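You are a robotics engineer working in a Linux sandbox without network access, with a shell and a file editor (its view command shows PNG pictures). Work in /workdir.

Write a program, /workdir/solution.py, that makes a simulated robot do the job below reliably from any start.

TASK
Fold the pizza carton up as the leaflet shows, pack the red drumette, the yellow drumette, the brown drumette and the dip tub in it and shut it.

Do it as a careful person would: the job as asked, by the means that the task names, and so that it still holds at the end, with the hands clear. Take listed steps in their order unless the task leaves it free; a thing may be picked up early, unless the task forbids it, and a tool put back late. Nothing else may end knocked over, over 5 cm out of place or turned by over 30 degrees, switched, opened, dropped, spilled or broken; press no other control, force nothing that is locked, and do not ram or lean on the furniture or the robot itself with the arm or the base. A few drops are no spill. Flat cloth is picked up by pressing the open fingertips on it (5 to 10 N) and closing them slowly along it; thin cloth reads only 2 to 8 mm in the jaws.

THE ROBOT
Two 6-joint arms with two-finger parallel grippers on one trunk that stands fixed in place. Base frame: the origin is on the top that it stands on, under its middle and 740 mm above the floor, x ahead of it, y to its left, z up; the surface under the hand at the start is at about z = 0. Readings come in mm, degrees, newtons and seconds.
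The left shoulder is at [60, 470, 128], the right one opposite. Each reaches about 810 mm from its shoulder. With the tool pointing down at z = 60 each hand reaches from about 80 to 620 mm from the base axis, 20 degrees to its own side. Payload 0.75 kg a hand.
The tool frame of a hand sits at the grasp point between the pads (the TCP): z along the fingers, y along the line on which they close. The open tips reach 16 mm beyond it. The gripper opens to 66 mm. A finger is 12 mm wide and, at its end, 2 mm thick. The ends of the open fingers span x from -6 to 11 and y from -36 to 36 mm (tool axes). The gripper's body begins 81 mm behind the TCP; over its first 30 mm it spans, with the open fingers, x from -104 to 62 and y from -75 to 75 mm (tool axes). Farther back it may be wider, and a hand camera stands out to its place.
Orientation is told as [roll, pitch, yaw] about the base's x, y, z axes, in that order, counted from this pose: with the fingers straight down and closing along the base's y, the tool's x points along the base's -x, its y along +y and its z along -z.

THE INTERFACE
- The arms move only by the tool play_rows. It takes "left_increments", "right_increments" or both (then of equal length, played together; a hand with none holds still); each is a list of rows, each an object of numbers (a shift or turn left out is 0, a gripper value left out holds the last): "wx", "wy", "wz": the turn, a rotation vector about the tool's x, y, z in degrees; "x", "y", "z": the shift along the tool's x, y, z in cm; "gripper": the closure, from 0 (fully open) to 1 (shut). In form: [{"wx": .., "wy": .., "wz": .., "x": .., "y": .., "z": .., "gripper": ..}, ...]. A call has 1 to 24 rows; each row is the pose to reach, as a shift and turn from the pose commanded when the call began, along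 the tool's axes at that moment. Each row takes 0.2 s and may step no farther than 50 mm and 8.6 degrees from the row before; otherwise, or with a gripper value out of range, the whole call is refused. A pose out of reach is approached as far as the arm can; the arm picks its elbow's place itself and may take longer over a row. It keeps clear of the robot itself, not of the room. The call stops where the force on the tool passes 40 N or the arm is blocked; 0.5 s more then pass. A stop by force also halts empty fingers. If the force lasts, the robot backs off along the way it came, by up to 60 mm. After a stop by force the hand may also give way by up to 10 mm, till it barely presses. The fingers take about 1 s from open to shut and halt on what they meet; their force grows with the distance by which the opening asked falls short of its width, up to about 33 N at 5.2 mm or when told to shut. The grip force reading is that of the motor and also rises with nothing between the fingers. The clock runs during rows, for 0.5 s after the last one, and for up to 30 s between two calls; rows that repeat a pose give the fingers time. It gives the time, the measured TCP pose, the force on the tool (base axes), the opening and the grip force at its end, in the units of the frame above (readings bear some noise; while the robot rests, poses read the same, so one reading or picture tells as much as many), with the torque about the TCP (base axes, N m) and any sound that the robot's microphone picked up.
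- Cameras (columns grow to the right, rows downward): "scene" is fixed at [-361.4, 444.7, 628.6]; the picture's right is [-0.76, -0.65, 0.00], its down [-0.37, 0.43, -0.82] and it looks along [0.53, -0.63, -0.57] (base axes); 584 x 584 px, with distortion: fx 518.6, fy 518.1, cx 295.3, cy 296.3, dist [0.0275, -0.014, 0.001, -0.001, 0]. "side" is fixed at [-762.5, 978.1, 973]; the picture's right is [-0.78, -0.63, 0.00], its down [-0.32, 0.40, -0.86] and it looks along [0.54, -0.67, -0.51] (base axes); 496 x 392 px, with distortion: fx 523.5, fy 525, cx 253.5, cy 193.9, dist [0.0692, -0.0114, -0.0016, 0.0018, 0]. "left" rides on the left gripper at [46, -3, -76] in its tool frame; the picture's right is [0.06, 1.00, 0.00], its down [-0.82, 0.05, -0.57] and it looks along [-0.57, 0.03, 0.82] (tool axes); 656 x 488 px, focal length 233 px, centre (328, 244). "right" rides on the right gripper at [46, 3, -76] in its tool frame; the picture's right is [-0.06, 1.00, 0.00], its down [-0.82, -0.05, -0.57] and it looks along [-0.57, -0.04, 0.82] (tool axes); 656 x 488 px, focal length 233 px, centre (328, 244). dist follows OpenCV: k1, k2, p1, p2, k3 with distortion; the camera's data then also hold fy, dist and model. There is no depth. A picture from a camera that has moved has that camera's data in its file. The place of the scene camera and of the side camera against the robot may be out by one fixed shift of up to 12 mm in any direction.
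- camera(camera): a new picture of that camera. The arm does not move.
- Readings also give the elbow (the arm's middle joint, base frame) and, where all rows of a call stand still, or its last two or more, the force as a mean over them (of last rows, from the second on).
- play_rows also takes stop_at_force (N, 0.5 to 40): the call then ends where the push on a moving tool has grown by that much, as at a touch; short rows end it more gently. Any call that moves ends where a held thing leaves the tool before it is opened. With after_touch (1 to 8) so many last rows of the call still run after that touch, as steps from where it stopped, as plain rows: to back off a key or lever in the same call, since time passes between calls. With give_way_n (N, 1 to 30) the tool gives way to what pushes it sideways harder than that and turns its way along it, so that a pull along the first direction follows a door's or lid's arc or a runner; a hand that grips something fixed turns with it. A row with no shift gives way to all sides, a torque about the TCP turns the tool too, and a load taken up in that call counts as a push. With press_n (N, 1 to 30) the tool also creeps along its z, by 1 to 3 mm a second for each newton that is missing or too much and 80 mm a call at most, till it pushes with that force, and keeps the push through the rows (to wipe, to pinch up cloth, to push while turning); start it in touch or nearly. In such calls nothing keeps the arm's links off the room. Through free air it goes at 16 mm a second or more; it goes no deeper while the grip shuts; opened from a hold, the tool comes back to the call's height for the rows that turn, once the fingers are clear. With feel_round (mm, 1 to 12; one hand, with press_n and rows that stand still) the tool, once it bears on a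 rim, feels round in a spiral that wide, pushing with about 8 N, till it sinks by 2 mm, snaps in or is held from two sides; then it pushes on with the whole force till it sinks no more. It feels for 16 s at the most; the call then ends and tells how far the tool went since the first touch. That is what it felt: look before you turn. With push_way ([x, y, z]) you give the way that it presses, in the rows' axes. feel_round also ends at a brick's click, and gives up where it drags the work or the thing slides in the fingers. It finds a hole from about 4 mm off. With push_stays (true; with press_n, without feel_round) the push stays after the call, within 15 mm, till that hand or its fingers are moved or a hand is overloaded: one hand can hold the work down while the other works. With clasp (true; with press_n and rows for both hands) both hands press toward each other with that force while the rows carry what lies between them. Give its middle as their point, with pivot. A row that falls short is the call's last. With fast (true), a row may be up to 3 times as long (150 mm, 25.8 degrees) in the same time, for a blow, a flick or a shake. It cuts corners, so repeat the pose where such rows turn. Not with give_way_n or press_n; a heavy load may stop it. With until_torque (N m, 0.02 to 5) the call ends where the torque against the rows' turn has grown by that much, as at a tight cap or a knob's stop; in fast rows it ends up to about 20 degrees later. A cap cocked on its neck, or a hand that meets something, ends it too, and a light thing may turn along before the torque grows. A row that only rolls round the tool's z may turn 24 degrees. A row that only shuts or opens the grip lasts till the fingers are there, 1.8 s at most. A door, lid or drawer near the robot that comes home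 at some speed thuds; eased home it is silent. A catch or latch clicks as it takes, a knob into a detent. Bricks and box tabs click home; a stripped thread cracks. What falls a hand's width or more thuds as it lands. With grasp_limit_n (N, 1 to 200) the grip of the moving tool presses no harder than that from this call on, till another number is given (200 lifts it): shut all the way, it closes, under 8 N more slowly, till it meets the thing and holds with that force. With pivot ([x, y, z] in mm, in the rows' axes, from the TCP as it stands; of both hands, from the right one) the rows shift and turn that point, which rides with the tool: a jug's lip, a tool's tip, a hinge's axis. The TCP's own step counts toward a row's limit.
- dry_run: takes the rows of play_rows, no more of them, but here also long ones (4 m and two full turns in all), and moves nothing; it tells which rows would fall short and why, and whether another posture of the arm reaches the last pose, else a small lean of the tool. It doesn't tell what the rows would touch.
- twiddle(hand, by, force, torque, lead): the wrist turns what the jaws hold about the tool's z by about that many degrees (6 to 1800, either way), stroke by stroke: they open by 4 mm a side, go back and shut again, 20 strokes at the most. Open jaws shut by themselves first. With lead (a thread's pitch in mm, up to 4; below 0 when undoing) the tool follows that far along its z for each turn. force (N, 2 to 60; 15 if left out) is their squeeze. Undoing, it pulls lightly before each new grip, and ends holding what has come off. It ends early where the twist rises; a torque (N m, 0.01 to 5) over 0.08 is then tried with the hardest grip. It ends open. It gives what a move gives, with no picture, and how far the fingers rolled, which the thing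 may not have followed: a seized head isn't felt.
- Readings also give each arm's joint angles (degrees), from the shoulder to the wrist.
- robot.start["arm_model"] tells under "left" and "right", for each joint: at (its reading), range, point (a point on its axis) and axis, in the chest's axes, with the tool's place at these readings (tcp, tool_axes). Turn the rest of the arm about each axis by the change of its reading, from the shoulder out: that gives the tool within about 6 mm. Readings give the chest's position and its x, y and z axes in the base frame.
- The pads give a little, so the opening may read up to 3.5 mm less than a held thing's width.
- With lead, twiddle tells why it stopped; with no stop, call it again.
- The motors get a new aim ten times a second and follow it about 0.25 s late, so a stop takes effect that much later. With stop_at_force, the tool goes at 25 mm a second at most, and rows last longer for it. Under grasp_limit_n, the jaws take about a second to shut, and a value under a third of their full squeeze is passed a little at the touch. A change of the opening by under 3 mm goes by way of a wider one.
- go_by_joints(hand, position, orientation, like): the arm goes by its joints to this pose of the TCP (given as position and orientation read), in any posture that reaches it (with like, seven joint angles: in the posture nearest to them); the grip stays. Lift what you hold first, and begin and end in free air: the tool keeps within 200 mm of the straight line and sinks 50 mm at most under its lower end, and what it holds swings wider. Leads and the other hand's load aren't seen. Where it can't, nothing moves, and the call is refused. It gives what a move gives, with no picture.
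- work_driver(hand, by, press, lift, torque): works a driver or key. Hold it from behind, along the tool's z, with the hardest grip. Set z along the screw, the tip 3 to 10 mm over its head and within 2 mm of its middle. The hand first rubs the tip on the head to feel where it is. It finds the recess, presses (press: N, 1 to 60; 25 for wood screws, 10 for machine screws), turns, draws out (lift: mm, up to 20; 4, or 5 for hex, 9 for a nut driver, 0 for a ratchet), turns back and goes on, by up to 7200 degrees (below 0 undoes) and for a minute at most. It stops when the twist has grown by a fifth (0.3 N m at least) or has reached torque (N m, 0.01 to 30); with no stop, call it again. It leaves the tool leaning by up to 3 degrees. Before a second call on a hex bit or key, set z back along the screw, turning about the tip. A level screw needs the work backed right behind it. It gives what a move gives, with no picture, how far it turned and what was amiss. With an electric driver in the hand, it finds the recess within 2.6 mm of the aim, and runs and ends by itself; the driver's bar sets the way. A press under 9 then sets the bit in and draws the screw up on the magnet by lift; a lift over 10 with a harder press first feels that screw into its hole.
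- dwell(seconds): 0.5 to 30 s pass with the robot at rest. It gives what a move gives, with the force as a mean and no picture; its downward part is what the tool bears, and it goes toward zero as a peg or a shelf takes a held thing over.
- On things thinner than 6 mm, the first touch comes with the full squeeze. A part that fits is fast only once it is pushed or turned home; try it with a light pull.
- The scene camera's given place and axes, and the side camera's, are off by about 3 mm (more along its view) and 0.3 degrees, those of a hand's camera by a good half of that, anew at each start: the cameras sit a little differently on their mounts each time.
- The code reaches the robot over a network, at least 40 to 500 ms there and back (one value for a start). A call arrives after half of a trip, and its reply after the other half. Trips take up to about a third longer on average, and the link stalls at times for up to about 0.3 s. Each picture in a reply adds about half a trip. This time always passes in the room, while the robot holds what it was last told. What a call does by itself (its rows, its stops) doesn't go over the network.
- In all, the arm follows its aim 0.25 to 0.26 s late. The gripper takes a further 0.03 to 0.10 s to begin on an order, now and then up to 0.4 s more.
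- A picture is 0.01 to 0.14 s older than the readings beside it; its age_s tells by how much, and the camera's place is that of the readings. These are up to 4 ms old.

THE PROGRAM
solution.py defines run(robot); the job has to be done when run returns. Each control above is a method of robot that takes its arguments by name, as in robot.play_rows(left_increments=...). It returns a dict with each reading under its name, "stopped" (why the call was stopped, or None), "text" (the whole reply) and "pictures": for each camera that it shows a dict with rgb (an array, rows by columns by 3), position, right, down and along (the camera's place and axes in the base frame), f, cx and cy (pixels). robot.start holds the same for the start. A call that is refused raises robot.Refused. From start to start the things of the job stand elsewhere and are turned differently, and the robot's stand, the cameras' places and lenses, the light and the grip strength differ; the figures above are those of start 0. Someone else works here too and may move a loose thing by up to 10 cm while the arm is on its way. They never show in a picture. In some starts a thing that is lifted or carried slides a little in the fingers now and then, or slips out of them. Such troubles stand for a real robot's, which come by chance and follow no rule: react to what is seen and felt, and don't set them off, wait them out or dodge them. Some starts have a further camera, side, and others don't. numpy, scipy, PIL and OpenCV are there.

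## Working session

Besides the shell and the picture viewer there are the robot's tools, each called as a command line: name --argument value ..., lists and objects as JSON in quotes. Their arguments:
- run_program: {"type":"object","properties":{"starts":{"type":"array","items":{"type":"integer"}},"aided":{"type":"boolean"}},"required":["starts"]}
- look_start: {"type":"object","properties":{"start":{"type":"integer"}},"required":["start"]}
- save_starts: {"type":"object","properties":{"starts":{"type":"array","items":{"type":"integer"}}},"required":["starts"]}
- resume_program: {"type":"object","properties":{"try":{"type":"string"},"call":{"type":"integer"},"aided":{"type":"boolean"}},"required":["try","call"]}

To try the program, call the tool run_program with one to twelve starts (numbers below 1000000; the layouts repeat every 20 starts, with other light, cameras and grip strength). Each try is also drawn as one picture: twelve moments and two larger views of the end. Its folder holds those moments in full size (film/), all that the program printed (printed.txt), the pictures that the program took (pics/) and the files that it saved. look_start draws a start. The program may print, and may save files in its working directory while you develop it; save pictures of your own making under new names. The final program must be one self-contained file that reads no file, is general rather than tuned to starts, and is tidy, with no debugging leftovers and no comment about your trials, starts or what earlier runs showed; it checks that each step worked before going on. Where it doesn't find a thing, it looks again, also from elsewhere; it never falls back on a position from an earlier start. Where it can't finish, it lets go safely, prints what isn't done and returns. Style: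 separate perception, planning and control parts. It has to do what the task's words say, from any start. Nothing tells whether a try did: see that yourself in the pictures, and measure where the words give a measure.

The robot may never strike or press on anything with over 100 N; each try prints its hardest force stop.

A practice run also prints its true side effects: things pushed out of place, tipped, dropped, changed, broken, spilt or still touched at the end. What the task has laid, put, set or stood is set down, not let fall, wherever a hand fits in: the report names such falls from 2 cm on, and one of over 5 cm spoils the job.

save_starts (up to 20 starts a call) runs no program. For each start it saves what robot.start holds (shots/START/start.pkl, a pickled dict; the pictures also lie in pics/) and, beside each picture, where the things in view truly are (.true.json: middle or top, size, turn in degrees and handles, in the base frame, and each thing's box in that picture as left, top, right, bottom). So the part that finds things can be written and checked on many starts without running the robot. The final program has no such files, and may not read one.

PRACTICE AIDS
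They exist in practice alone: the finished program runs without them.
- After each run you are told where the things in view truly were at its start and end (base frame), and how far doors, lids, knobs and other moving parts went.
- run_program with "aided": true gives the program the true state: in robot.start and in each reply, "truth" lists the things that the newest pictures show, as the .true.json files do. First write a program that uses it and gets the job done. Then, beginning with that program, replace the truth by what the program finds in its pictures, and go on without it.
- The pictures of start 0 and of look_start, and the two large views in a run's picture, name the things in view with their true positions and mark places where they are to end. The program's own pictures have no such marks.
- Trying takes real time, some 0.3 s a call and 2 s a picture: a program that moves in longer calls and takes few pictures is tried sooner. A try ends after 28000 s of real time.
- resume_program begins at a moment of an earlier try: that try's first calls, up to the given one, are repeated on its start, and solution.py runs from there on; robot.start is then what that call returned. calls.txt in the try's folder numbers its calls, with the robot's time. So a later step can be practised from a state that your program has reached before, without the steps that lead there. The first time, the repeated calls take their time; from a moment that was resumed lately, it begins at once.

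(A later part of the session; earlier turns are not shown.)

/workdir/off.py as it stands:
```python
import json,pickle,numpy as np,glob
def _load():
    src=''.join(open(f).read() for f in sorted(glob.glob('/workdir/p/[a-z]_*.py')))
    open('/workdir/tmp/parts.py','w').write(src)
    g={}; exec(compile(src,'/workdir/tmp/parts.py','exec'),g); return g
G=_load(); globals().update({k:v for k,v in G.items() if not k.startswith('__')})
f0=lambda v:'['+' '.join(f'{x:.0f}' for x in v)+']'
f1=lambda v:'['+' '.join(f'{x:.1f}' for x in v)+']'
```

```bash
cd /workdir && wc -l p/*.py && cat mk2.sh && cat exp/full.py && ls runs | tail -15
```

```text
    99 p/a_geo.py
   183 p/b_model.py
   108 p/c_state.py
    64 p/c_t_view.py
   249 p/c_u_carton.py
   153 p/c_v_things.py
   144 p/d_room.py
   116 p/dev.py
   246 p/e_plan.py
   402 p/f_moves.py
   158 p/l_eyes.py
   189 p/m_arms.py
   496 p/n_skills.py
   230 p/o_job.py
  2837 total
#!/bin/bash
# mk2.sh exp.py [statefile]
cd /workdir
{ cat p/[a-z]_*.py p/dev.py
if [ -n "$2" ]; then echo "STATE='$(cat $2)'"; else echo "STATE=None"; fi; cat $1; } > solution.py; python3 -m py_compile solution.py
def run(robot):
    w=make_job(robot,STATE)
    def body():
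        if not STATE:
            w.survey(); log(*[w.eyes.tell(n) for n in w.eyes.things]); w.dump(); w.make_room()
        w.work(); w.withdraw()
    guarded(w,body)
096_start75
097_start64
097_start72
097_start75
098_start60
098_start63
098_start66
098_start71
098_start72
098_start73
098_start74
098_start75
098_start76
098_start77
099_start60
run 086 (12 starts, 54 min; programs run in THIS sandbox, 3GB RAM -> 5 OOM-killed): 45,49 whole job OK; roll l[1,1]LS failed in 42,48,50; 47 alias 45mm+leaflet wrong; 46 tight
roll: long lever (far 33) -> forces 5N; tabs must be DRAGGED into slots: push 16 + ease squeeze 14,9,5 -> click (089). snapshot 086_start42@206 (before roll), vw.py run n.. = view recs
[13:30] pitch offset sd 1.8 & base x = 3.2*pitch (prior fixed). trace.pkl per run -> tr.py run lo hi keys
```

```bash
cd /workdir && cat mock.py && cat p/o_job.py
```

```text
# whole job against ideal arms and eyes with a little noise: catches coding slips and reach troubles
import sys,time,traceback,dv
from off import *
from sim import layout,short
def go(i,seed):
    rng=np.random.default_rng(seed); st=dv.start(i); est=Estimate(st); room=Room(); th=layout(i); out=[]
    class MA(Arms):
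        n=0
        def _call(s,control,hands,**a):
            MA.n+=1; r=dict(stopped=None)
            for h in HANDS:
                rows=a.get(h+'_increments')
                if rows:
                    assert len(rows)<=24
                    T=[np.eye(4)]+[pose(10*np.array([x['x'],x['y'],x['z']]),from_rotvec(np.array([x['wx'],x['wy'],x['wz']]))) for x in rows]
                    assert all(rows_between(p,q,50,8.6)==1 for p,q in zip(T,T[1:]))
                arm=s.arm[h]; T=tool_pose(h,arm.q)
                r.update({h+'_position':T[:3,3],h+'_orientation':Rotation.from_matrix(T[:3,:3]@TOOL_DOWN).as_euler('xyz',degrees=True),h+'_wrist_force':[0,0,arm.push+1],h+'_opening':arm.opening or 30})
            s.reply=r
    class ME(Eyes):
        def look(s,*c): return []
        def find(s,name,views):
            s._note(name,s.things[name]@pose([*rng.normal(0,1.5,2),0],turn(Z,180*rng.integers(2)*(name=='dish')))); return True
        def find_blank(s,views): return True
        def check(s,*h):
            k=1 if s.handled else .25
            est.x[est.PLACE]+=rng.normal(0,[2.5*k,2.5*k,1*k])
            for p in s.unsure: est.x[est.slot(p)]+=rng.normal(0,1.5)
            s._allow_for_creep(h); s.handled=False; s.unsure=set()
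    class R: start=st
    eyes=ME(R,est,room); arms=MA(R,est); w=Job(arms,eyes,room)
    est.x[:24]=rng.normal(0,Estimate.ARM_SPREAD*2)*.8
    est.x[est.PLACE]=[*th['pizza carton']['centre'][:2],th['pizza carton']['yaw']]
    P=lambda t:flat_pose([*t['centre'][:2],t['yaw']])
    eyes.things={'dish':P(th['oblong dish']),'leaflet':P(th['leaflet']),TUB:flat_pose([*th[TUB]['centre'][:2],0])}
    for n,y,a in(('red',62,0),('yellow',0,180),('brown',-61,0)): eyes.things[n+' drumette']=shifted(P(th[n+' drumette']),4*Z) if n+' drumette' in th else eyes.things['dish']@pose((0,y,4),turn(Z,a))
    if seed>100: eyes.things[TUB]=flat_pose([*th[TUB]['centre'][:2],rng.uniform(0,360)])@ON_ITS_SIDE
    ro=w._roll_over; sh=w.shut; cnt=[0]
    def shut(*a):
        sh(*a); cnt[0]+=1
        if seed>100 and cnt[0]<3: eyes.expect(est.place,1,1,eyes.shapes[cnt[0]])
    w.shut=shut; se=w._seat_tabs
    def seat(h): se(h); arms.clicks=2*(seed<100 or w.presses>0)
    w._seat_tabs=seat
    def roll(*a): ro(*a)
    w._roll_over=roll; sl=w.slide
    def slide(pl,hold): out.append(short(w.planner.next_stage(w.done,est.place)[0].name)+('~' if hold.how=='rest' else '')+f0(pl[-1])); sl(pl,hold)
    w.slide=slide; G['print']=lambda t:out.append('**'+t); t0=time.time()
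    try: w.survey(); w.make_room(); w.work(); w.withdraw()
    except Trouble as t: out.append(f'**END {t}')
    except Exception: out.append(traceback.format_exc()[-700:])
    print(i,f'{time.time()-t0:.0f}s',MA.n,*out,flush=True)
for a in sys.argv[1:]: go(int(a)%20,int(a))


# ======================================================================================
# The job
# ======================================================================================

LOOKOUTS = [np.array([x, y, 0.0]) for y in (0, -220, 220, -440, 440) for x in (150, 380)]


class Job(Packer):
    """Takes the stages in turn, each till it is seen to be done."""

    def __init__(self, arms, eyes, room):
        super().__init__(arms, eyes, Planner(room, leaflet_stages(self.ways_to_pick, eyes.contents)))
        self.done, self.reopened = [], []
        self.dish_way = []  # while the dish is to stand aside, its poses from there to its own place

    def ways_to_pick(self, name):
        thing = self.eyes.things[name]
        return picks(self.room, name, thing, self.card()) or picks(self.room, name, thing)

    def search(self, what, is_found, near=()):
        """Looks with the hands, first near these points and then all over the table."""
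        for spot in [*near, *LOOKOUTS]:
            for hand in sorted(HANDS, key=lambda hand: norm(SHOULDER[hand] - spot)):
                if self.go_to_see(hand, spot + _disc(70, 0)) and is_found(hand):
                    return
        raise Trouble(f"the {what} is nowhere to be seen")

    def locate(self, name, views):
        """Finds a thing in these pictures, or else in new ones from elsewhere."""
        if not self.eyes.find(name, views):
            near = [self.eyes.things[other][:3, 3] for other in (name, "dish") if other in self.eyes.things]
            self.search(name, lambda hand: self.eyes.find(name, self.eyes.look(hand, "scene")), near)

    def survey(self):
        """Finds everything, and learns the arms' errors from looks at the blank with the wrists turned."""
        eyes, things = self.eyes, ("leaflet", TUB, *DRUMETTES, "dish")
        views = eyes.views
        for name in things:
            eyes.find(name, views)
        if not eyes.find_blank([view for view in views if view.name != "side"]):
            self.search("carton", lambda hand: eyes.find_blank(eyes.look(hand, "scene")))
        views = [view for view in views if view.name in HANDS]
        for hand in reversed(HANDS):
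            for yaw in (0, -70, 70):
                if self.go_to_see(hand, self.card(), (yaw - 25, yaw, yaw + 25)) and self.sees_carton(hand):
                    views += eyes.views
            self.park(hand)
        views += eyes.look("scene")
        for name in things:
            self.locate(name, views)

    def sees_carton(self, *hands):
        try:
            self.eyes.check(*hands)
            return True
        except Trouble:
            return False

    def seen_angle(self, panel):
        """A panel's angle; if the last look left it in doubt, after a look from a better place."""
        for hand in sorted(HANDS, key=lambda hand: norm(SHOULDER[hand][:2] - self.estimate.place[:2])):
            points = apply(self.estimate.carton @ panel_frames(self.angles)[panel], np.pad(PANELS[panel]["outline"], ((0, 0), (0, 1))))
            if panel in self.eyes.unsure and self.go_to_see(hand, points):
                self.sees_carton(hand)
        return self.angles[panel]

    def method(self, name):
        """(skill, test of its success, most tries) for a stage."""
        def reaches(least, most=180):
            return lambda: least < self.seen_angle(name) < most

        if name in BERTHS:
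            return self.pack, lambda: name in self.eyes.packed, 7
        if name.endswith("ear"):
            return self.fold_ear, reaches(82 if "back" in name else 58), 4
        if name == "lid":
            return self.shut, lambda: self.seen_angle("lid") + self.angles["back wall"] > 174, 6
        if name == "tabs":
            return self.press_front, lambda: self.presses > 0 and self.arms.clicks > 1, 5
        return {"side": (self.raise_panel, reaches(57), 12), "wing": (self.raise_panel, reaches(86), 14),
                "flap": (self.raise_panel, reaches(34, 54), 14), "front wall": (self.lift_front, reaches(25), 4),
                "inner wall": (self.roll_front, reaches(75), 6), "back wall": (self.raise_back, reaches(15), 4)
                }[name if "wall" in name else name.split()[-1]]

    def recover(self, touched):
        """Frees the hands and has a fresh look at the carton and at the panels and things that were handled."""
        touched = touched | {self.held[0]} if self.held else touched
        self.put_back()
        self.free_hands()
        self.eyes.locked = self.arms.clicks > 0
        self.eyes.expect(self.estimate.place, 12, 5, {panel: angle for panel, angle in self.angles.items() if panel in touched})
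        if not self.sees_carton(*(hand for hand in HANDS if not self.parked[hand])):
            self.search("carton", self.sees_carton, [self.estimate.carton[:3, 3]])
        for name in self.eyes.things.keys() & touched:
            self.locate(name, self.eyes.views)

    def attempt(self, what, action, touched):
        """Tells if an action ran its course; recovers if it didn't."""
        for tries, step in enumerate([action] + [lambda: self.recover(touched)] * 3):
            try:
                step()
                return tries == 0
            except Trouble as trouble:
                print(f"{what}: {trouble}")
        raise Trouble(f"{what}: no way to go on")

    def persist(self, what, action, is_done, tries, touched):
        """Repeats an action till it is seen to have worked."""
        for _ in range(tries):
            if is_done():
                return
            self.attempt(what, action, touched)
        if not is_done():
            raise Trouble(f"{what}: no success in {tries} tries")

    def swept(self, stages=99):
        """Points over which the carton will pass in so many stages, and the dish on its way."""
        return np.vstack([self.planner.swept(self.done, self.estimate.place, stages),
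                          *(apply(dish, dish_points())[:, :2] for dish in self.dish_way)])

    def keep_tub_clear(self):
        self.eyes.find(TUB, self.eyes.views)
        for _ in range(6):
            if norm(self.swept(2) - self.eyes.things[TUB][:2, 3], axis=1).min() > 48:
                return
            if self.attempt("putting the tub aside", lambda: self.put_tub_aside(self.swept()), {TUB}):
                return

    def stand_tub_up(self):
        self.persist("standing the tub up", lambda: self.put_tub_aside(self.swept()), lambda: not self.eyes.is_tub_down(), 3, {TUB})

    def move_dish(self, goal):
        self.persist("moving the dish", lambda: self.drag_dish(goal), lambda: norm(self.eyes.things["dish"][:3, 3] - goal) < 20, 4,
                     {"dish", *DRUMETTES})

    def make_room(self):
        """Where the dish leaves too little room for the folding, it is slid aside for that time."""
        place, dish = self.estimate.place, self.eyes.things["dish"]
        if self.planner.cost([], place) > 1100:
            roomier = Planner(self.room, self.planner.groups, without_dish=True)
            shift = dish_shift(self.room, dish, self.card(), roomier.swept([], place))
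            if shift is not None and roomier.cost([], place) < self.planner.cost([], place) - 400:
                self.planner, self.dish_way = roomier, list(pose(np.linspace(shift, 0, 8)) @ dish)
                self.keep_tub_clear()
                self.move_dish(self.dish_way[0][:3, 3])
                self.planner = Planner(self.room, self.planner.groups)

    def return_dish(self):
        """Takes the carton off the dish's way home, to where the rest can be done, and slides the dish back."""
        points, way = carton_points(self.angles), self.dish_way
        self.room.set("dish", *map(dish_solid, way))
        in_the_way = self.room.lattice_gaps(LATTICE, points, tuple(set(self.room.things) - {"dish"})) < 25
        self.room.set("dish", dish_solid(way[-1]))
        self.planner.forget()
        outlook = self.planner.outlook(self.done) + 5 * HOPELESS * in_the_way
        self.room.set("dish", dish_solid(self.eyes.things["dish"]))
        self.prepare(lambda angles: Need(points, slide_holds(angles, self.eyes.contents())), outlook)
        self.move_dish(way[-1][:3, 3])
        self.dish_way = []

    def lapsed(self):
        """Those of the last stages whose panels, on a later look, turn out not to be folded."""
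        return [stage for stage in self.done[-3:] if self.angles.get(stage.name, 0) < stage.leaves.get(stage.name, 0) - 28
                and self.reopened.count(stage) < 2]

    def approach(self, option, opening):
        tools = super().approach(option, opening)
        if self.lapsed():
            raise Trouble(f"the {self.lapsed()[0].name} isn't folded")
        return tools

    def do_stage(self, stage):
        """Tries a stage till it is done, or an earlier one has lapsed. Places and ways that led nowhere are shunned."""
        def need_at(angles):
            need = stage.need(angles)
            need.options = [option._replace(cost=option.cost + 30 * ways.count(str(option[:3:2]))) for option in need.options]
            return need

        def action():
            self.stand_tub_up()
            plan = self.prepare(need_at, self.planner.outlook([*self.done, stage]) + sum(80 * (distances_from(at) < 45) for at in places))
            places.extend([] if stage.name in BERTHS else [self.estimate.place])
            ways.append(str(plan.option[:3:2]))
            before = self.angles.get(stage.name, 0)
            skill(stage.name, plan)
            if self.angles.get(stage.name, 0) > before + 3:
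                del places[-1], ways[-1]

        skill, is_done, tries = self.method(stage.name)
        places, ways = [], []
        self.persist(stage.name, action, lambda: self.lapsed() or is_done(), tries, {stage.name, *stage.leaves})
        lapsed = self.lapsed()
        self.done = [old for old in self.done if old not in lapsed] if lapsed else [*self.done, stage]
        for old in lapsed:
            self.reopened.append(old)
            self.eyes.expect(self.estimate.place, 1, 1, {old.name: self.angles[old.name]})

    def work(self):
        while self.planner.pending(self.done):
            if self.angles["back wall"] < 15:
                self.keep_tub_clear()
            else:
                self.persist("returning the dish", self.return_dish, lambda: not self.dish_way, 2, {"dish"})
            self.do_stage(self.planner.next_stage(self.done, self.estimate.place)[0])

    def withdraw(self):
        """Sets down what is held and takes both hands away."""
        for step in (self.put_back, self.free_hands, *(functools.partial(self.park, hand) for hand in HANDS)):
            try:
                step()
            except Trouble as trouble:
                print(f"withdrawing: {trouble}")

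    def undone(self):
        return [stage.name for group in self.planner.groups for stage in group if stage not in self.done]


def run(robot):
    estimate, room = Estimate(robot.start), Room()
    job = Job(Arms(robot, estimate), Eyes(robot, estimate, room), room)
    try:
        job.survey()
        job.make_room()
        job.work()
    except Trouble as trouble:
        print(f"Giving up. {trouble}")
    job.withdraw()
    print(f"Not done: {', '.join(job.undone())}." if job.undone() else "The carton is folded, packed and shut.")
```

```bash
cd /workdir && (OMP_NUM_THREADS=1 timeout 500 python3 mock.py 1 115 > tmp/mock1.txt 2>&1 & OMP_NUM_THREADS=1 timeout 500 python3 mock.py 6 > tmp/mock2.txt 2>&1; wait); cat tmp/mock1.txt tmp/mock2.txt
```

```text
1 30s 449 RS[180 -190 -180] RFE[210 -145 -195] IW[225 -70 -215] RW[195 -70 -205] RW[225 -70 -205] flap[180 -55 -170] BW[210 -55 -175]
15 28s 540 LS~[90 -130 178] RS[60 35 90] RS[60 35 90] IW[120 5 85] RBE[180 20 90] LBE[180 35 125] LW[195 50 145] RW[195 50 165] RW[180 50 165] RW[180 5 160] RW[195 -10 155] BW[225 -10 130]
6 82s 399 LS~[15 -175 165] RS[15 35 165] RS[15 170 210] RS[15 170 235] RS[165 170 245] RS[195 185 245] RS[210 200 245] LFE[210 140 255] IW[225 125 260] RBE[210 80 295] BW[285 95 320] RD[420 110 310] **returning the dish: the back wall isn't folded RD[420 95 295] **returning the dish: the back wall isn't folded **END returning the dish: no success in 2 tries
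```

```bash
cd /workdir && cat p/n_skills.py | head -c 29000
```

```text
# ======================================================================================
# Control: getting about, and moving the carton
# ======================================================================================

PARKING = {"left": pose((210, 330, 270), pointing(-40)), "right": pose((230, -620, 330), pointing(-40))}


class Worker:
    """The two arms and the eyes in their room."""

    def __init__(self, arms, eyes, planner):
        self.arms, self.eyes, self.planner, self.room, self.estimate = arms, eyes, planner, planner.room, arms.estimate
        self.parked = dict.fromkeys(HANDS, False)

    @property
    def angles(self):
        return self.estimate.angles()

    def move(self, hand, steps, **options):
        self.arms.move({hand: steps}, **options)

    def placed(self, steps):
        """Steps in the carton's frame, as steps in the room."""
        return [step._replace(pose=self.estimate.carton @ step.pose) for step in steps]

    def card(self):
        return apply(self.estimate.carton, carton_points(self.angles))

    def reach(self, hand, tool, opening=None, carrying=False):
        """Takes a hand through free air to a pose."""
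        other, card = OTHER[hand], self.card()
        middles, radii = arm_balls(other, self.arms.goal(other), self.arms.arm[other].q)
        balls = np.vstack([middles, card]), np.r_[radii + 10, np.full(len(card), 4.0)]
        goal = self.estimate.joints(hand, tool)
        if joint_margin(goal) < 1:
            raise Trouble(f"the {hand} hand can't reach")
        route = self.room.route(hand, self.arms.arm[hand].q, goal, balls)
        self.parked[hand] = False
        self.arms.follow(hand, route, opening, carrying)

    def park(self, hand):
        if not self.parked[hand]:
            self.reach(hand, PARKING[hand])
            self.parked[hand] = True

    def go_to_see(self, hand, points, yaws=range(-90, 91, 30)):
        """Brings a hand's camera to where it sees these points. Tells if it got there."""
        with contextlib.suppress(Trouble):
            tool = viewpoint(self.room, hand, self.estimate.mount[hand], points, self.card(), yaws)
            self.park(OTHER[hand])
            self.reach(hand, tool, FULL_OPENING)
            return True
        return False

    def within_reach(self, hand, tool):
        """The pose, drawn towards the shoulder as far as the arm needs it."""
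        home = SHOULDER[hand] - apply(tool, -HAND_LENGTH * Z)
        poses = (shifted(tool, back * home / norm(home)) for back in (0, 6, 12, 24, 48, -12, -24))
        return next((tool for tool in poses if joint_margin(self.estimate.joints(hand, tool)) > 2), self.arms.goal(hand))

    def rise(self, hand, height=70.0):
        self.move(hand, [Step(push=0), Step(self.within_reach(hand, shifted(self.arms.goal(hand), height * Z)))])

    def free_hands(self):
        for hand in HANDS:
            if apply(self.arms.goal(hand), FINGERTIP)[2] < 70:
                wider = min(FULL_OPENING, max(self.arms.reading(hand, "opening") + 12, 26))
                back = self.within_reach(hand, self.arms.goal(hand) @ pose(-25 * Z))
                self.move(hand, [Step(opening=wider, push=0), Step(), Step(back, speed=8)])
                self.rise(hand, 55)

    def rest_on(self, hand, down, force, spread=12, level=CARD):
        """Puts the fingertips down and presses."""
        self.arms.arm[hand].bearing = 0
        self.arms.land(hand, [Step(shifted(down, 40 * Z), spread), Step(shifted(down, 9 * Z)), Step(down, speed=3)], level)
        self.move(hand, [Step(down, push=0.6 * force)])
        self.arms.bear(hand, force)

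    def approach(self, option, opening):
        """Goes to an option's first pose and has a close look. Tells the option's poses as they are then."""
        self.reach(option.hand, option.tools(self.estimate.carton)[0], opening)
        self.eyes.check(option.hand)
        return option.tools(self.estimate.carton)

    def take_hold(self, hold):
        """Grips a standing wall."""
        above, down, *_ = self.approach(hold, 34)
        self.move(hold.hand, [Step(above), Step(down, speed=12), Step(opening=0), Step()], grasp_limit_n=200)

    def let_go(self, hand):
        back = self.within_reach(hand, self.arms.goal(hand) @ pose(-52 * Z))
        self.move(hand, [Step(opening=26, push=0), Step(back, speed=15)])

    def slide(self, places, hold):
        """Moves the carton over the table, through these places."""
        hand = hold.hand
        self.park(OTHER[hand])
        if hold.how == "rest":
            self.rest_on(hand, self.approach(hold, 12)[1], 15)
        else:
            self.take_hold(hold)
        amiss = self.estimate.place - places[0]
        amiss[2] = wrap(amiss[2])
        places = places + amiss * Z * (hold.how == "rest")
        amiss[2] *= hold.how != "rest"
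        tools = hold.tools(flat_pose(places + np.linspace(amiss, 0, len(places))))[1:, 1]
        if hold.how == "rest":
            self.arms.drag(hand, tools, 16)
            self.rise(hand)
        else:
            self.move(hand, [Step(tool, speed=14, spin=4) for tool in tools] + [Step()])
            self.let_go(hand)
        self.eyes.expect(places[-1], 6, 5 if hold.how == "rest" else 3)
        self.eyes.check(hand)

    def prepare(self, need_at, outlook):
        """Brings the carton to where a step can be done, and tells how."""
        for moves in range(10):
            ahead = outlook if moves < 5 else outlook // HOPELESS * HOPELESS
            need = need_at(self.angles)
            plan = self.planner.plan(need, self.estimate.place, self.angles, ahead)
            if plan and len(plan.way) > 1:
                leg = self.planner.leg(plan.way, carton_points(self.angles), slide_holds(self.angles, self.eyes.contents()))
                if leg:
                    self.slide(*leg)
                    continue
                plan = self.planner.plan_here(need, self.estimate.place)
            if plan is None:
                raise Trouble("there is no room for it")
            self.park(OTHER[plan.option.hand] if plan.helper is None else plan.option.hand)
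            return plan
        raise Trouble("the carton doesn't come to where it is needed")


# ======================================================================================
# Control: folding
# ======================================================================================


class Folder(Worker):
    """Folds the carton's panels."""

    creased = frozenset()  # a panel that was felt to bend; the cameras can hardly tell a slight bend from none
    presses = 0  # how often the wall top was pressed down

    def _meet_flat_edge(self, hand, pinch, width, opening):
        """Sets one fingertip on the card and the other against its edge, just off the table."""
        arms, arm, roll = self.arms, self.arms.arm[hand], -2.9

        def outer_height():
            return apply(arms.tool(hand), FINGERTIP - pinch.flip * arms.reading(hand, "opening") / 2 * Y)[2]

        arm.bearing = -pinch.flip
        arms.land(hand, [Step(pinch.outer(-5, arm.opening, width + 8, 12)), Step(pinch.outer(-5, opening, width + 8, 7), opening),
                         Step(pinch.outer(-5, opening, width + 8), speed=3)], 0.0)
        self.move(hand, [Step(pinch.outer(-5, opening, width - 5), push=6, speed=3)])
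        table, arm.bearing = outer_height(), pinch.flip
        for _ in range(4):
            self.move(hand, [Step(pinch.inner(roll, opening, width - opening - 5), push=max(arm.push, 18), spin=1), Step()])
            arms.bear(hand, 26)
            hover = outer_height() - table
            if 0.12 < hover < 0.7:
                break
            roll += 0.7 if hover <= 0.12 else -np.degrees((hover - 0.35) / opening)
        return roll, width - opening - 5

    def _meet_raised_edge(self, hand, pinch, width, angle, force):
        """Sets one fingertip into the crease, with the panel's edge next to the other finger."""
        arm, roll, x = self.arms.arm[hand], -1.5, -4.0
        opening = min(arm.opening - 3.5, width * (cos(angle) - 0.13 * sin(angle)) - x + 5)
        arm.bearing = pinch.flip
        self.arms.land(hand, [Step(pinch.inner(roll, arm.opening, x - 2, 14)), Step(pinch.inner(roll, opening, x, 9), opening),
                              Step(pinch.inner(roll, opening, x), speed=3)], CARD)
        self.move(hand, [Step(pinch.inner(roll, opening, x), push=0.55 * force)])
        self.arms.bear(hand, force)
        return roll, x

    def _roll_up(self, hand, pinch, roll, x, top, force):
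        """Squeezes the panel's edge and rolls about the inner fingertip, then lets the panel go. Tells for what share
        of the roll the edge stayed on the finger."""
        arms = self.arms
        self.move(hand, [Step(pinch.inner(roll, arms.arm[hand].opening - 3, x), 0), Step()], grasp_limit_n=13)
        opening, rolls = arms.reading(hand, "opening"), np.linspace(roll, top, int(np.ceil(top / 12)) + 1)[1:]
        share = 0.0
        for roll in rolls if opening > 12 else []:
            x -= 8 / len(rolls)
            self.move(hand, [Step(pinch.inner(roll, opening, x), push=arms.push_for(hand, force), spin=4)])
            before, opening = opening, arms.reading(hand, "opening")
            if opening < before - 10:
                break
            share = roll / top
        self.move(hand, [Step(push=0.4 * arms.arm[hand].push), Step(pinch.inner(roll, opening + 4, x, 6), opening + 4, 0),
                         Step(pinch.inner(roll, 66, x, 14), 66, speed=6),
                         Step(pinch.inner(0, 66, x + 10, 75))])
        return share

    def _fold_over(self, hand, pinch, x, top):
        """Shuts the fingers on a panel that stands half up and folds it over, so that it springs back less."""
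        start = self.arms.arm[hand].opening
        shut = [Step(pinch.inner(-3, opening, x * opening / start, CARD + max(0, 18 - opening) * 0.8), opening - 3,
                     self.arms.arm[hand].push * (opening > 16)) for opening in np.linspace(start, 4, int(start / 5))[1:]]
        self.move(hand, shut + [Step(opening=0), Step()], grasp_limit_n=200)
        arc = [Step(astride(pinch.frame, pinch.flip, angle, 14)) for angle in np.linspace(90, top, 10)]
        self.move(hand, arc + [Step()])
        self.move(hand, arc[::-1] + [Step(opening=26), Step(astride(pinch.frame, pinch.flip, 88, 85))])

    def _press_over(self, hand, pinch):
        """One fingertip pins the lid; the other lays a standing wing flat and lets it come back."""
        def step(x, z, pin=(-40, CARD), **how):
            outer, inner = np.array([x, 0, z]), np.array([pin[0], 0, pin[1]])
            return Step(pinch.frame @ between_tips(outer, inner, -pinch.flip, -Z), min(66, norm(outer - inner)), **how)

        self.arms.arm[hand].bearing = pinch.flip
        ready = step(26, 7, speed=3)
        self.arms.land(hand, [ready._replace(pose=shifted(ready.pose, 9 * Z), speed=20), ready], CARD)
        self.arms.bear(hand, 22)
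        for tip in ((20, 20), (8, 27), (-5, 29), (-15, 26), (-22, 20), (-26, 13)):
            self.move(hand, [step(*tip, push=self.arms.push_for(hand, 26), spin=4)], grasp_limit_n=200)
        self.move(hand, [step(-26, 9, (-46, 5)), step(-25, 6, (-52, 7)), Step(), Step()])
        self.move(hand, [step(-26, 13, (-52, 12), push=0), step(-14, 30, (-52, 25)), step(8, 38, (-52, 35)), step(8, 90, (-52, 90))])

    def _bend_back(self, hand, pinch, angle):
        """One fingertip pins the lid; the other, as the hand opens, bends the flap back down to this angle."""
        self.arms.arm[hand].bearing = pinch.flip
        self.arms.land(hand, [Step(pinch.inner(4, 8, -18, 60), 8), Step(pinch.inner(4, 8, -18, 10)), Step(pinch.inner(4, 8, -18), speed=3)], CARD)
        self.arms.bear(hand, 18)
        self.move(hand, [Step(pinch.inner(0.6 * angle, opening, -18), opening) for opening in range(13, 49, 5)] + [Step()], grasp_limit_n=200)
        self.move(hand, [Step(pinch.inner(4, 12, -18, 8), 12, 0, speed=6), Step(pinch.inner(0, 12, -18, 75))])

    def raise_panel(self, name, plan):
        """One stroke that leaves a panel higher than it was: the first ones lift its edge, the last folds it over."""
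        hand, (flip, along), width = plan.option.hand, plan.option.how, PANEL_WIDTH[name]
        self.approach(plan.option, 66 if self.angles[name] > 60 else min(66, width + 18))
        pinch = Pinch(self.estimate.carton @ crease_frame(name, {}, along), flip)
        angle, share = max(self.angles[name], 9.0 * (name in self.creased)), 1.0
        if name == "flap" and angle > 50:
            self._bend_back(hand, pinch, max(6.0, 92 - angle * 1.2))
            folded, drift = 80, 0
        elif name in SIDES and angle > 60:
            return
        elif angle > 60:
            self._press_over(hand, pinch)
            folded, drift = 165, 2
        elif angle < 4:
            share = self._roll_up(hand, pinch, *self._meet_flat_edge(hand, pinch, width, width + 6), 23, 26)
            folded, drift = 29 * share, 20 * share
        elif angle < 32 or name == "flap":
            force = 24 if angle < 15 else 18
            share = self._roll_up(hand, pinch, *self._meet_raised_edge(hand, pinch, width, angle, force), 45, force)
            folded, drift = max((angle + 51) * share, (angle / 0.62 + 12) * (share > 0 or angle > 15)), 12 * share
        else:
            self._fold_over(hand, pinch, self._meet_raised_edge(hand, pinch, width, angle, 14)[1], 143)
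            folded, drift = 135, 3
        self.creased = {name} if share > 0.9 else set()
        self.eyes.expect(self.estimate.place - drift * pinch.frame[:3, 0], 8, 2, {name: springs_back_to(folded)})
        self.eyes.check(hand)

    def _hold(self, hold, upright=False, force=7):
        """Grips a wall and holds it down. Tells what angle the wall will go back to."""
        self.take_hold(hold)
        rest = self.angles[hold.how]
        self.move(hold.hand, [Step(hold.tools(self.estimate.carton)[-1], push=force, speed=5, spin=3)])
        self.eyes.expect(self.estimate.place, 2, 1, {hold.how: 88 if upright else min(rest + 8, 90)} if rest < 84 else {})
        return {hold.how: rest} if rest < 84 else {}

    def fold_ear(self, name, plan):
        """One hand holds the carton while the other sweeps the ear round, well past square."""
        hand = plan.option.hand
        let_go = self._hold(plan.helper)
        self.approach(plan.option, 0)
        tools = leaning_home(hand, ear_arc(name, self.angles), *plan.option.how).tools(self.estimate.carton)
        self.move(hand, [Step(tool, speed=14) for tool in tools])
        self.let_go(OTHER[hand])
        self.eyes.expect(self.estimate.place, 3, 2, {name: 88 if "back" in name else 72, **let_go})
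        self.eyes.check(hand)

    def lift_front(self, _, plan):
        """One hand holds the carton and tips it for a moment, so that the other gets a finger under the front."""
        hand, holder = plan.option.hand, plan.helper.hand
        let_go = self._hold(plan.helper, upright=True)
        self.approach(plan.option, 60)
        above, ready, under, *arc = self.estimate.carton @ front_lift(*plan.option.how)
        held = self.arms.goal(holder)
        leaning = plan.helper.tools(self.estimate.carton)[1]  # with the side upright, the front wall would jam under its ear
        self.arms.move({hand: [Step(above), Step(ready, speed=10)], holder: [Step(shifted(held, 28 * Z), push=0, speed=8)]})
        self.move(hand, [Step(under, speed=7), Step()])
        self.move(holder, [Step(shifted(held, 14 * Z), speed=8), Step(opening=12), Step(leaning, speed=8, spin=4),
                           Step(opening=0), Step(push=12)])
        self.move(hand, [Step(tool, speed=10) for tool in arc])
        self.rise(hand, 50)
        self.let_go(holder)
        self.eyes.expect(self.estimate.place, 6, 3, {"front wall": 46, "wall top": 30, **let_go})
        self.eyes.check(hand)

    def _seat_tabs(self, hand):
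        """Squeezes the double wall. As the squeeze eases, the fingers slide down it and drag the tabs into their slots."""
        self.move(hand, [Step(opening=0), Step(), Step()], grasp_limit_n=200)
        self.arms.arm[hand].bearing = 0
        for squeeze in (24, 18, 14, 12, 10, 8, 6, 4):
            if self.arms.clicks < 2:
                self.move(hand, [Step(push=self.arms.push_for(hand, 22)), Step(), Step()], grasp_limit_n=squeeze)
        self.move(hand, [Step(opening=20), Step(push=0)])
        self.let_go(hand)

    def _roll_over(self, hand, how):
        steps = self.placed(front_roll(self.angles, *how))
        self.arms.arm[hand].bearing = how[0]
        self.move(hand, steps[:5] + [step._replace(push=4) for step in steps[5:7]] + [Step()])
        self.move(hand, [steps[7], Step()])
        self.move(hand, steps[8:14] + [step._replace(speed=4) for step in steps[14:]])
        self.move(hand, self.placed([Step(front_grip(*how, 100, 8), 8, speed=3)]) + [Step(opening=0), Step()], grasp_limit_n=200)
        for angle in (86, 100, 84, 100, 80):  # the tabs scrape over the bottom; rocking the grip takes the load off them
            if self.arms.reading(hand, "opening") > 14:
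                self.move(hand, self.placed([Step(front_grip(*how, angle, 8), spin=3)]) + [Step()])
        self._seat_tabs(hand)

    def roll_front(self, _, plan):
        """One hand holds a side upright while the other rolls the inner wall over the ears."""
        hand, how = plan.option.hand, plan.option.how
        let_go = self._hold(plan.helper, upright=True, force=14)
        self.approach(plan.option, 63)
        before = {panel: self.angles[panel] for panel in LOCKED} | let_go
        self._roll_over(hand, how)
        self.let_go(OTHER[hand])
        rolled = {**dict.fromkeys(LOCKED, 90), "wall top": 80, "inner wall": 99}
        sprung = {**before, "wall top": 40, "inner wall": 58}
        self.eyes.locked = self.arms.clicks > 0
        self.eyes.expect(self.estimate.place, 4, 2, rolled, [] if self.eyes.locked else [sprung, before])
        self.eyes.check(hand)

    def press_front(self, _, plan):
        """Presses on the wall top till the tabs click home."""
        hand = plan.option.hand
        above, down, over, around = self.approach(plan.option, 0)
        if self.presses:
            self.reach(hand, over, 40)
            self.move(hand, [Step(around, speed=10)])
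            self._seat_tabs(hand)
            above, down, *_ = self.approach(plan.option, 0)
        self.arms.arm[hand].bearing = 0
        self.move(hand, [Step(above), Step(shifted(down, 7 * Z)), Step(down, push=8, speed=3), Step()])
        self.arms.bear(hand, 29)
        self.rise(hand, 45)
        self.presses, self.eyes.locked = self.presses + 1, self.arms.clicks > 0
        self.eyes.expect(self.estimate.place, 2, 1)
        self.eyes.check(hand)

    def raise_back(self, _, plan):
        """One hand pins the bottom while the other swings the back wall up, and the lid a little farther."""
        hand = plan.option.hand
        self.rest_on(OTHER[hand], self.approach(plan.helper, 12)[1], 11)
        self.approach(plan.option, 56)
        self.move(hand, [Step(tool, speed=16) for tool in self.estimate.carton @ back_lift(self.angles, *plan.option.how)])
        self.rise(hand, 50)
        self.let_go(OTHER[hand])
        self.eyes.expect(self.estimate.place, 6, 3, {"back wall": 30})
        self.eyes.check(hand)


# ======================================================================================
# Control: carrying things, and shutting the lid
# ======================================================================================


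class Packer(Folder):
    """Moves the loose things and shuts the carton."""

    held = None  # (name, hand, the tool's pose where it was picked up)

    def pick(self, name, hand, spun, grip):
        """Comes down in stages and looks again at each, as the thing may be moved meanwhile."""
        def tool(height=0.0):
            return shifted(self.eyes.things[name] @ pose(rot=turn(Z, spun)) @ grip, height * Z)

        def is_steady():
            before = tool()
            self.eyes.spot(hand, name)
            if self.room.ease(hand, np.array([[tool(CARRY_HEIGHT), tool()]]), (name, "dish"))[0] < 0.1:
                raise Trouble(f"the {name} needs another grip")
            return norm((tool() - before)[:3, 3]) < 14 and norm(rotvec(before[:3, :3].T @ tool()[:3, :3])) < 20

        for _ in range(3):
            self.reach(hand, tool(CARRY_HEIGHT), 66 if name == TUB else 54)
            if is_steady():
                self.move(hand, [Step(tool(38), speed=12), Step()])
                if is_steady():
                    break
                self.rise(hand, 35)
        else:
            raise Trouble(f"the {name} doesn't stay put")
        self.move(hand, [Step(tool(30), speed=9), Step(tool(), speed=9)], stop_at_force=20)
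        self.move(hand, [Step(opening=0), Step(), Step()], grasp_limit_n=24)
        if self.arms.reading(hand, "opening") < 20:
            raise Trouble(f"the {name} isn't in the fingers")
        self.held = name, hand, tool()
        self.room.set(name)
        self.move(hand, [Step(tool(CARRY_HEIGHT), speed=14)], carrying=True)

    def put(self, name, hand, tool):
        wider = min(FULL_OPENING, self.arms.reading(hand, "opening") + 8)
        self.move(hand, [Step(shifted(tool, CARRY_HEIGHT * Z), speed=12), Step(shifted(tool, 10 * Z), speed=12),
                         Step(shifted(tool, -Z), speed=4), Step()], carrying=True)
        self.eyes.things[name], self.held = tool @ inv(self.held[2]) @ self.eyes.things[name], None
        self.move(hand, [Step(opening=wider), Step(), Step(shifted(tool, CARRY_HEIGHT * Z), speed=12)])
        self.eyes.spot(hand, name)

    def put_back(self):
        """What a hand still holds goes back to where it came from."""
        if self.held and self.arms.reading(self.held[1], "opening") > 20:
            name, hand, tool = self.held
            self.reach(hand, shifted(tool, CARRY_HEIGHT * Z), carrying=True)
            self.put(name, hand, tool)
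        self.held = None

    def pack(self, name, plan):
        hand = plan.option.hand
        self.pick(name, hand, *plan.option.how)
        self.reach(hand, plan.option.tools(self.estimate.carton)[0], carrying=True)
        self.eyes.check(hand)
        self.put(name, hand, plan.option.tools(self.estimate.carton)[1])

    def put_tub_aside(self, swept):
        found = tub_move(self.room, self.eyes.things[TUB], self.card(), swept)
        if found:
            (hand, spun, grip), tool = found
            self.park(OTHER[hand])
            self.pick(TUB, hand, spun, grip)
            self.reach(hand, shifted(tool, CARRY_HEIGHT * Z), carrying=True)
            self.put(TUB, hand, tool)

    def drag_dish(self, goal):
        """Slides the dish to a point, with the fingertips on its floor."""
        def dish():
            return self.eyes.things["dish"]

        _, hand, tips = dish_drags(self.room, dish(), (goal - dish()[:3, 3])[None])[0]
        if hand is None:
            raise Trouble("no hand can move the dish")
        self.park(OTHER[hand])
        self.reach(hand, shifted(dish() @ tips, 75 * Z), 40)
        self.eyes.spot(hand, "dish")
        self.rest_on(hand, dish() @ tips, 15, 40, DISH_FLOOR)
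        way = goal - dish()[:3, 3]
        self.arms.drag(hand, pose(np.linspace(0, way, int(norm(way) / 12) + 2)) @ dish() @ tips, 16)
        self.rise(hand)
        self.eyes.things.update({name: shifted(self.eyes.things[name], way) for name in ("dish", *DRUMETTES)})
        self.eyes.spot(hand, "dish", *DRUMETTES)

    def _swing_lid(self, rear, front, swing, rest, take):
        """The front hand holds the carton down while the rear hand swings the lid over, and then takes it from there."""
        self.arms.land(front, self.placed(rest), 51.0)
        self.arms.bear(front, 16)
        self.reach(rear, self.placed(swing)[0].pose, 0)
        self.move(rear, self.placed(swing)[1:])
        self.move(front, [Step(push=0)] + self.placed(take)[:3])
        self.eyes.expect(self.estimate.place, 3, 1, {"back wall": 88, "lid": 60, "flap": self.angles["flap"] + 12})
        self.eyes.check(front)
        self.move(front, self.placed(take)[3:])

    def _tuck_flap(self, rear, front, poke, sink):
        """The flap's spring pushes the hands apart, so the front hand aims farther by as much as they give."""
        def farther(steps, way):
            return [step._replace(pose=shifted(step.pose, way * inward)) for step in self.placed(steps)]

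        def pushed_in(hand):
            return apply(self.arms.tool(hand) - self.arms.goal(hand), FINGERTIP) @ inward

        inward, give = self.estimate.carton[:3, 1], 2.0
        for steps in (poke, poke[-1:], poke[-1:]):
            self.move(front, farther(steps, give) + [Step()])
            give = np.clip(pushed_in(rear) - pushed_in(front) + 3, 3, 30)
        self.move(front, farther(poke[-1:] + sink, give))

    def shut(self, _, plan):
        """The rear hand swings the lid over and backs the carton while the front hand tucks the flap in."""
        rear, front = plan.option.hand, plan.helper.hand
        swing, back = lid_swing(self.angles, *plan.option.how)
        rest, take, poke, sink, press = flap_tuck(self.angles, *plan.helper.how)
        self.arms.arm[front].bearing = -plan.helper.how[1]
        if is_ajar(self.angles):
            self.approach(plan.helper, 10)
            self.reach(rear, self.placed(back)[2].pose, 0)
        else:
            self.approach(plan.helper, 3)
            self._swing_lid(rear, front, swing, rest, take)
            self.move(rear, self.placed(back)[:3])
        self.move(rear, self.placed(back)[3:])
        self._tuck_flap(rear, front, poke, sink)
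        self.move(front, self.placed(press) + [Step(push=6), Step()])
        self.rise(front)
        self.move(rear, self.placed(back)[-2:-4:-1])
        home, *amiss = (dict(zip(("back wall", "lid", "flap"), shape)) for shape in ((88, 92, 88), (85, 79, 88), (84, 62, 40), (55, 50, 45)))
        self.eyes.expect(self.estimate.place, 4, 2, home, amiss)
        self.eyes.check(front)
```

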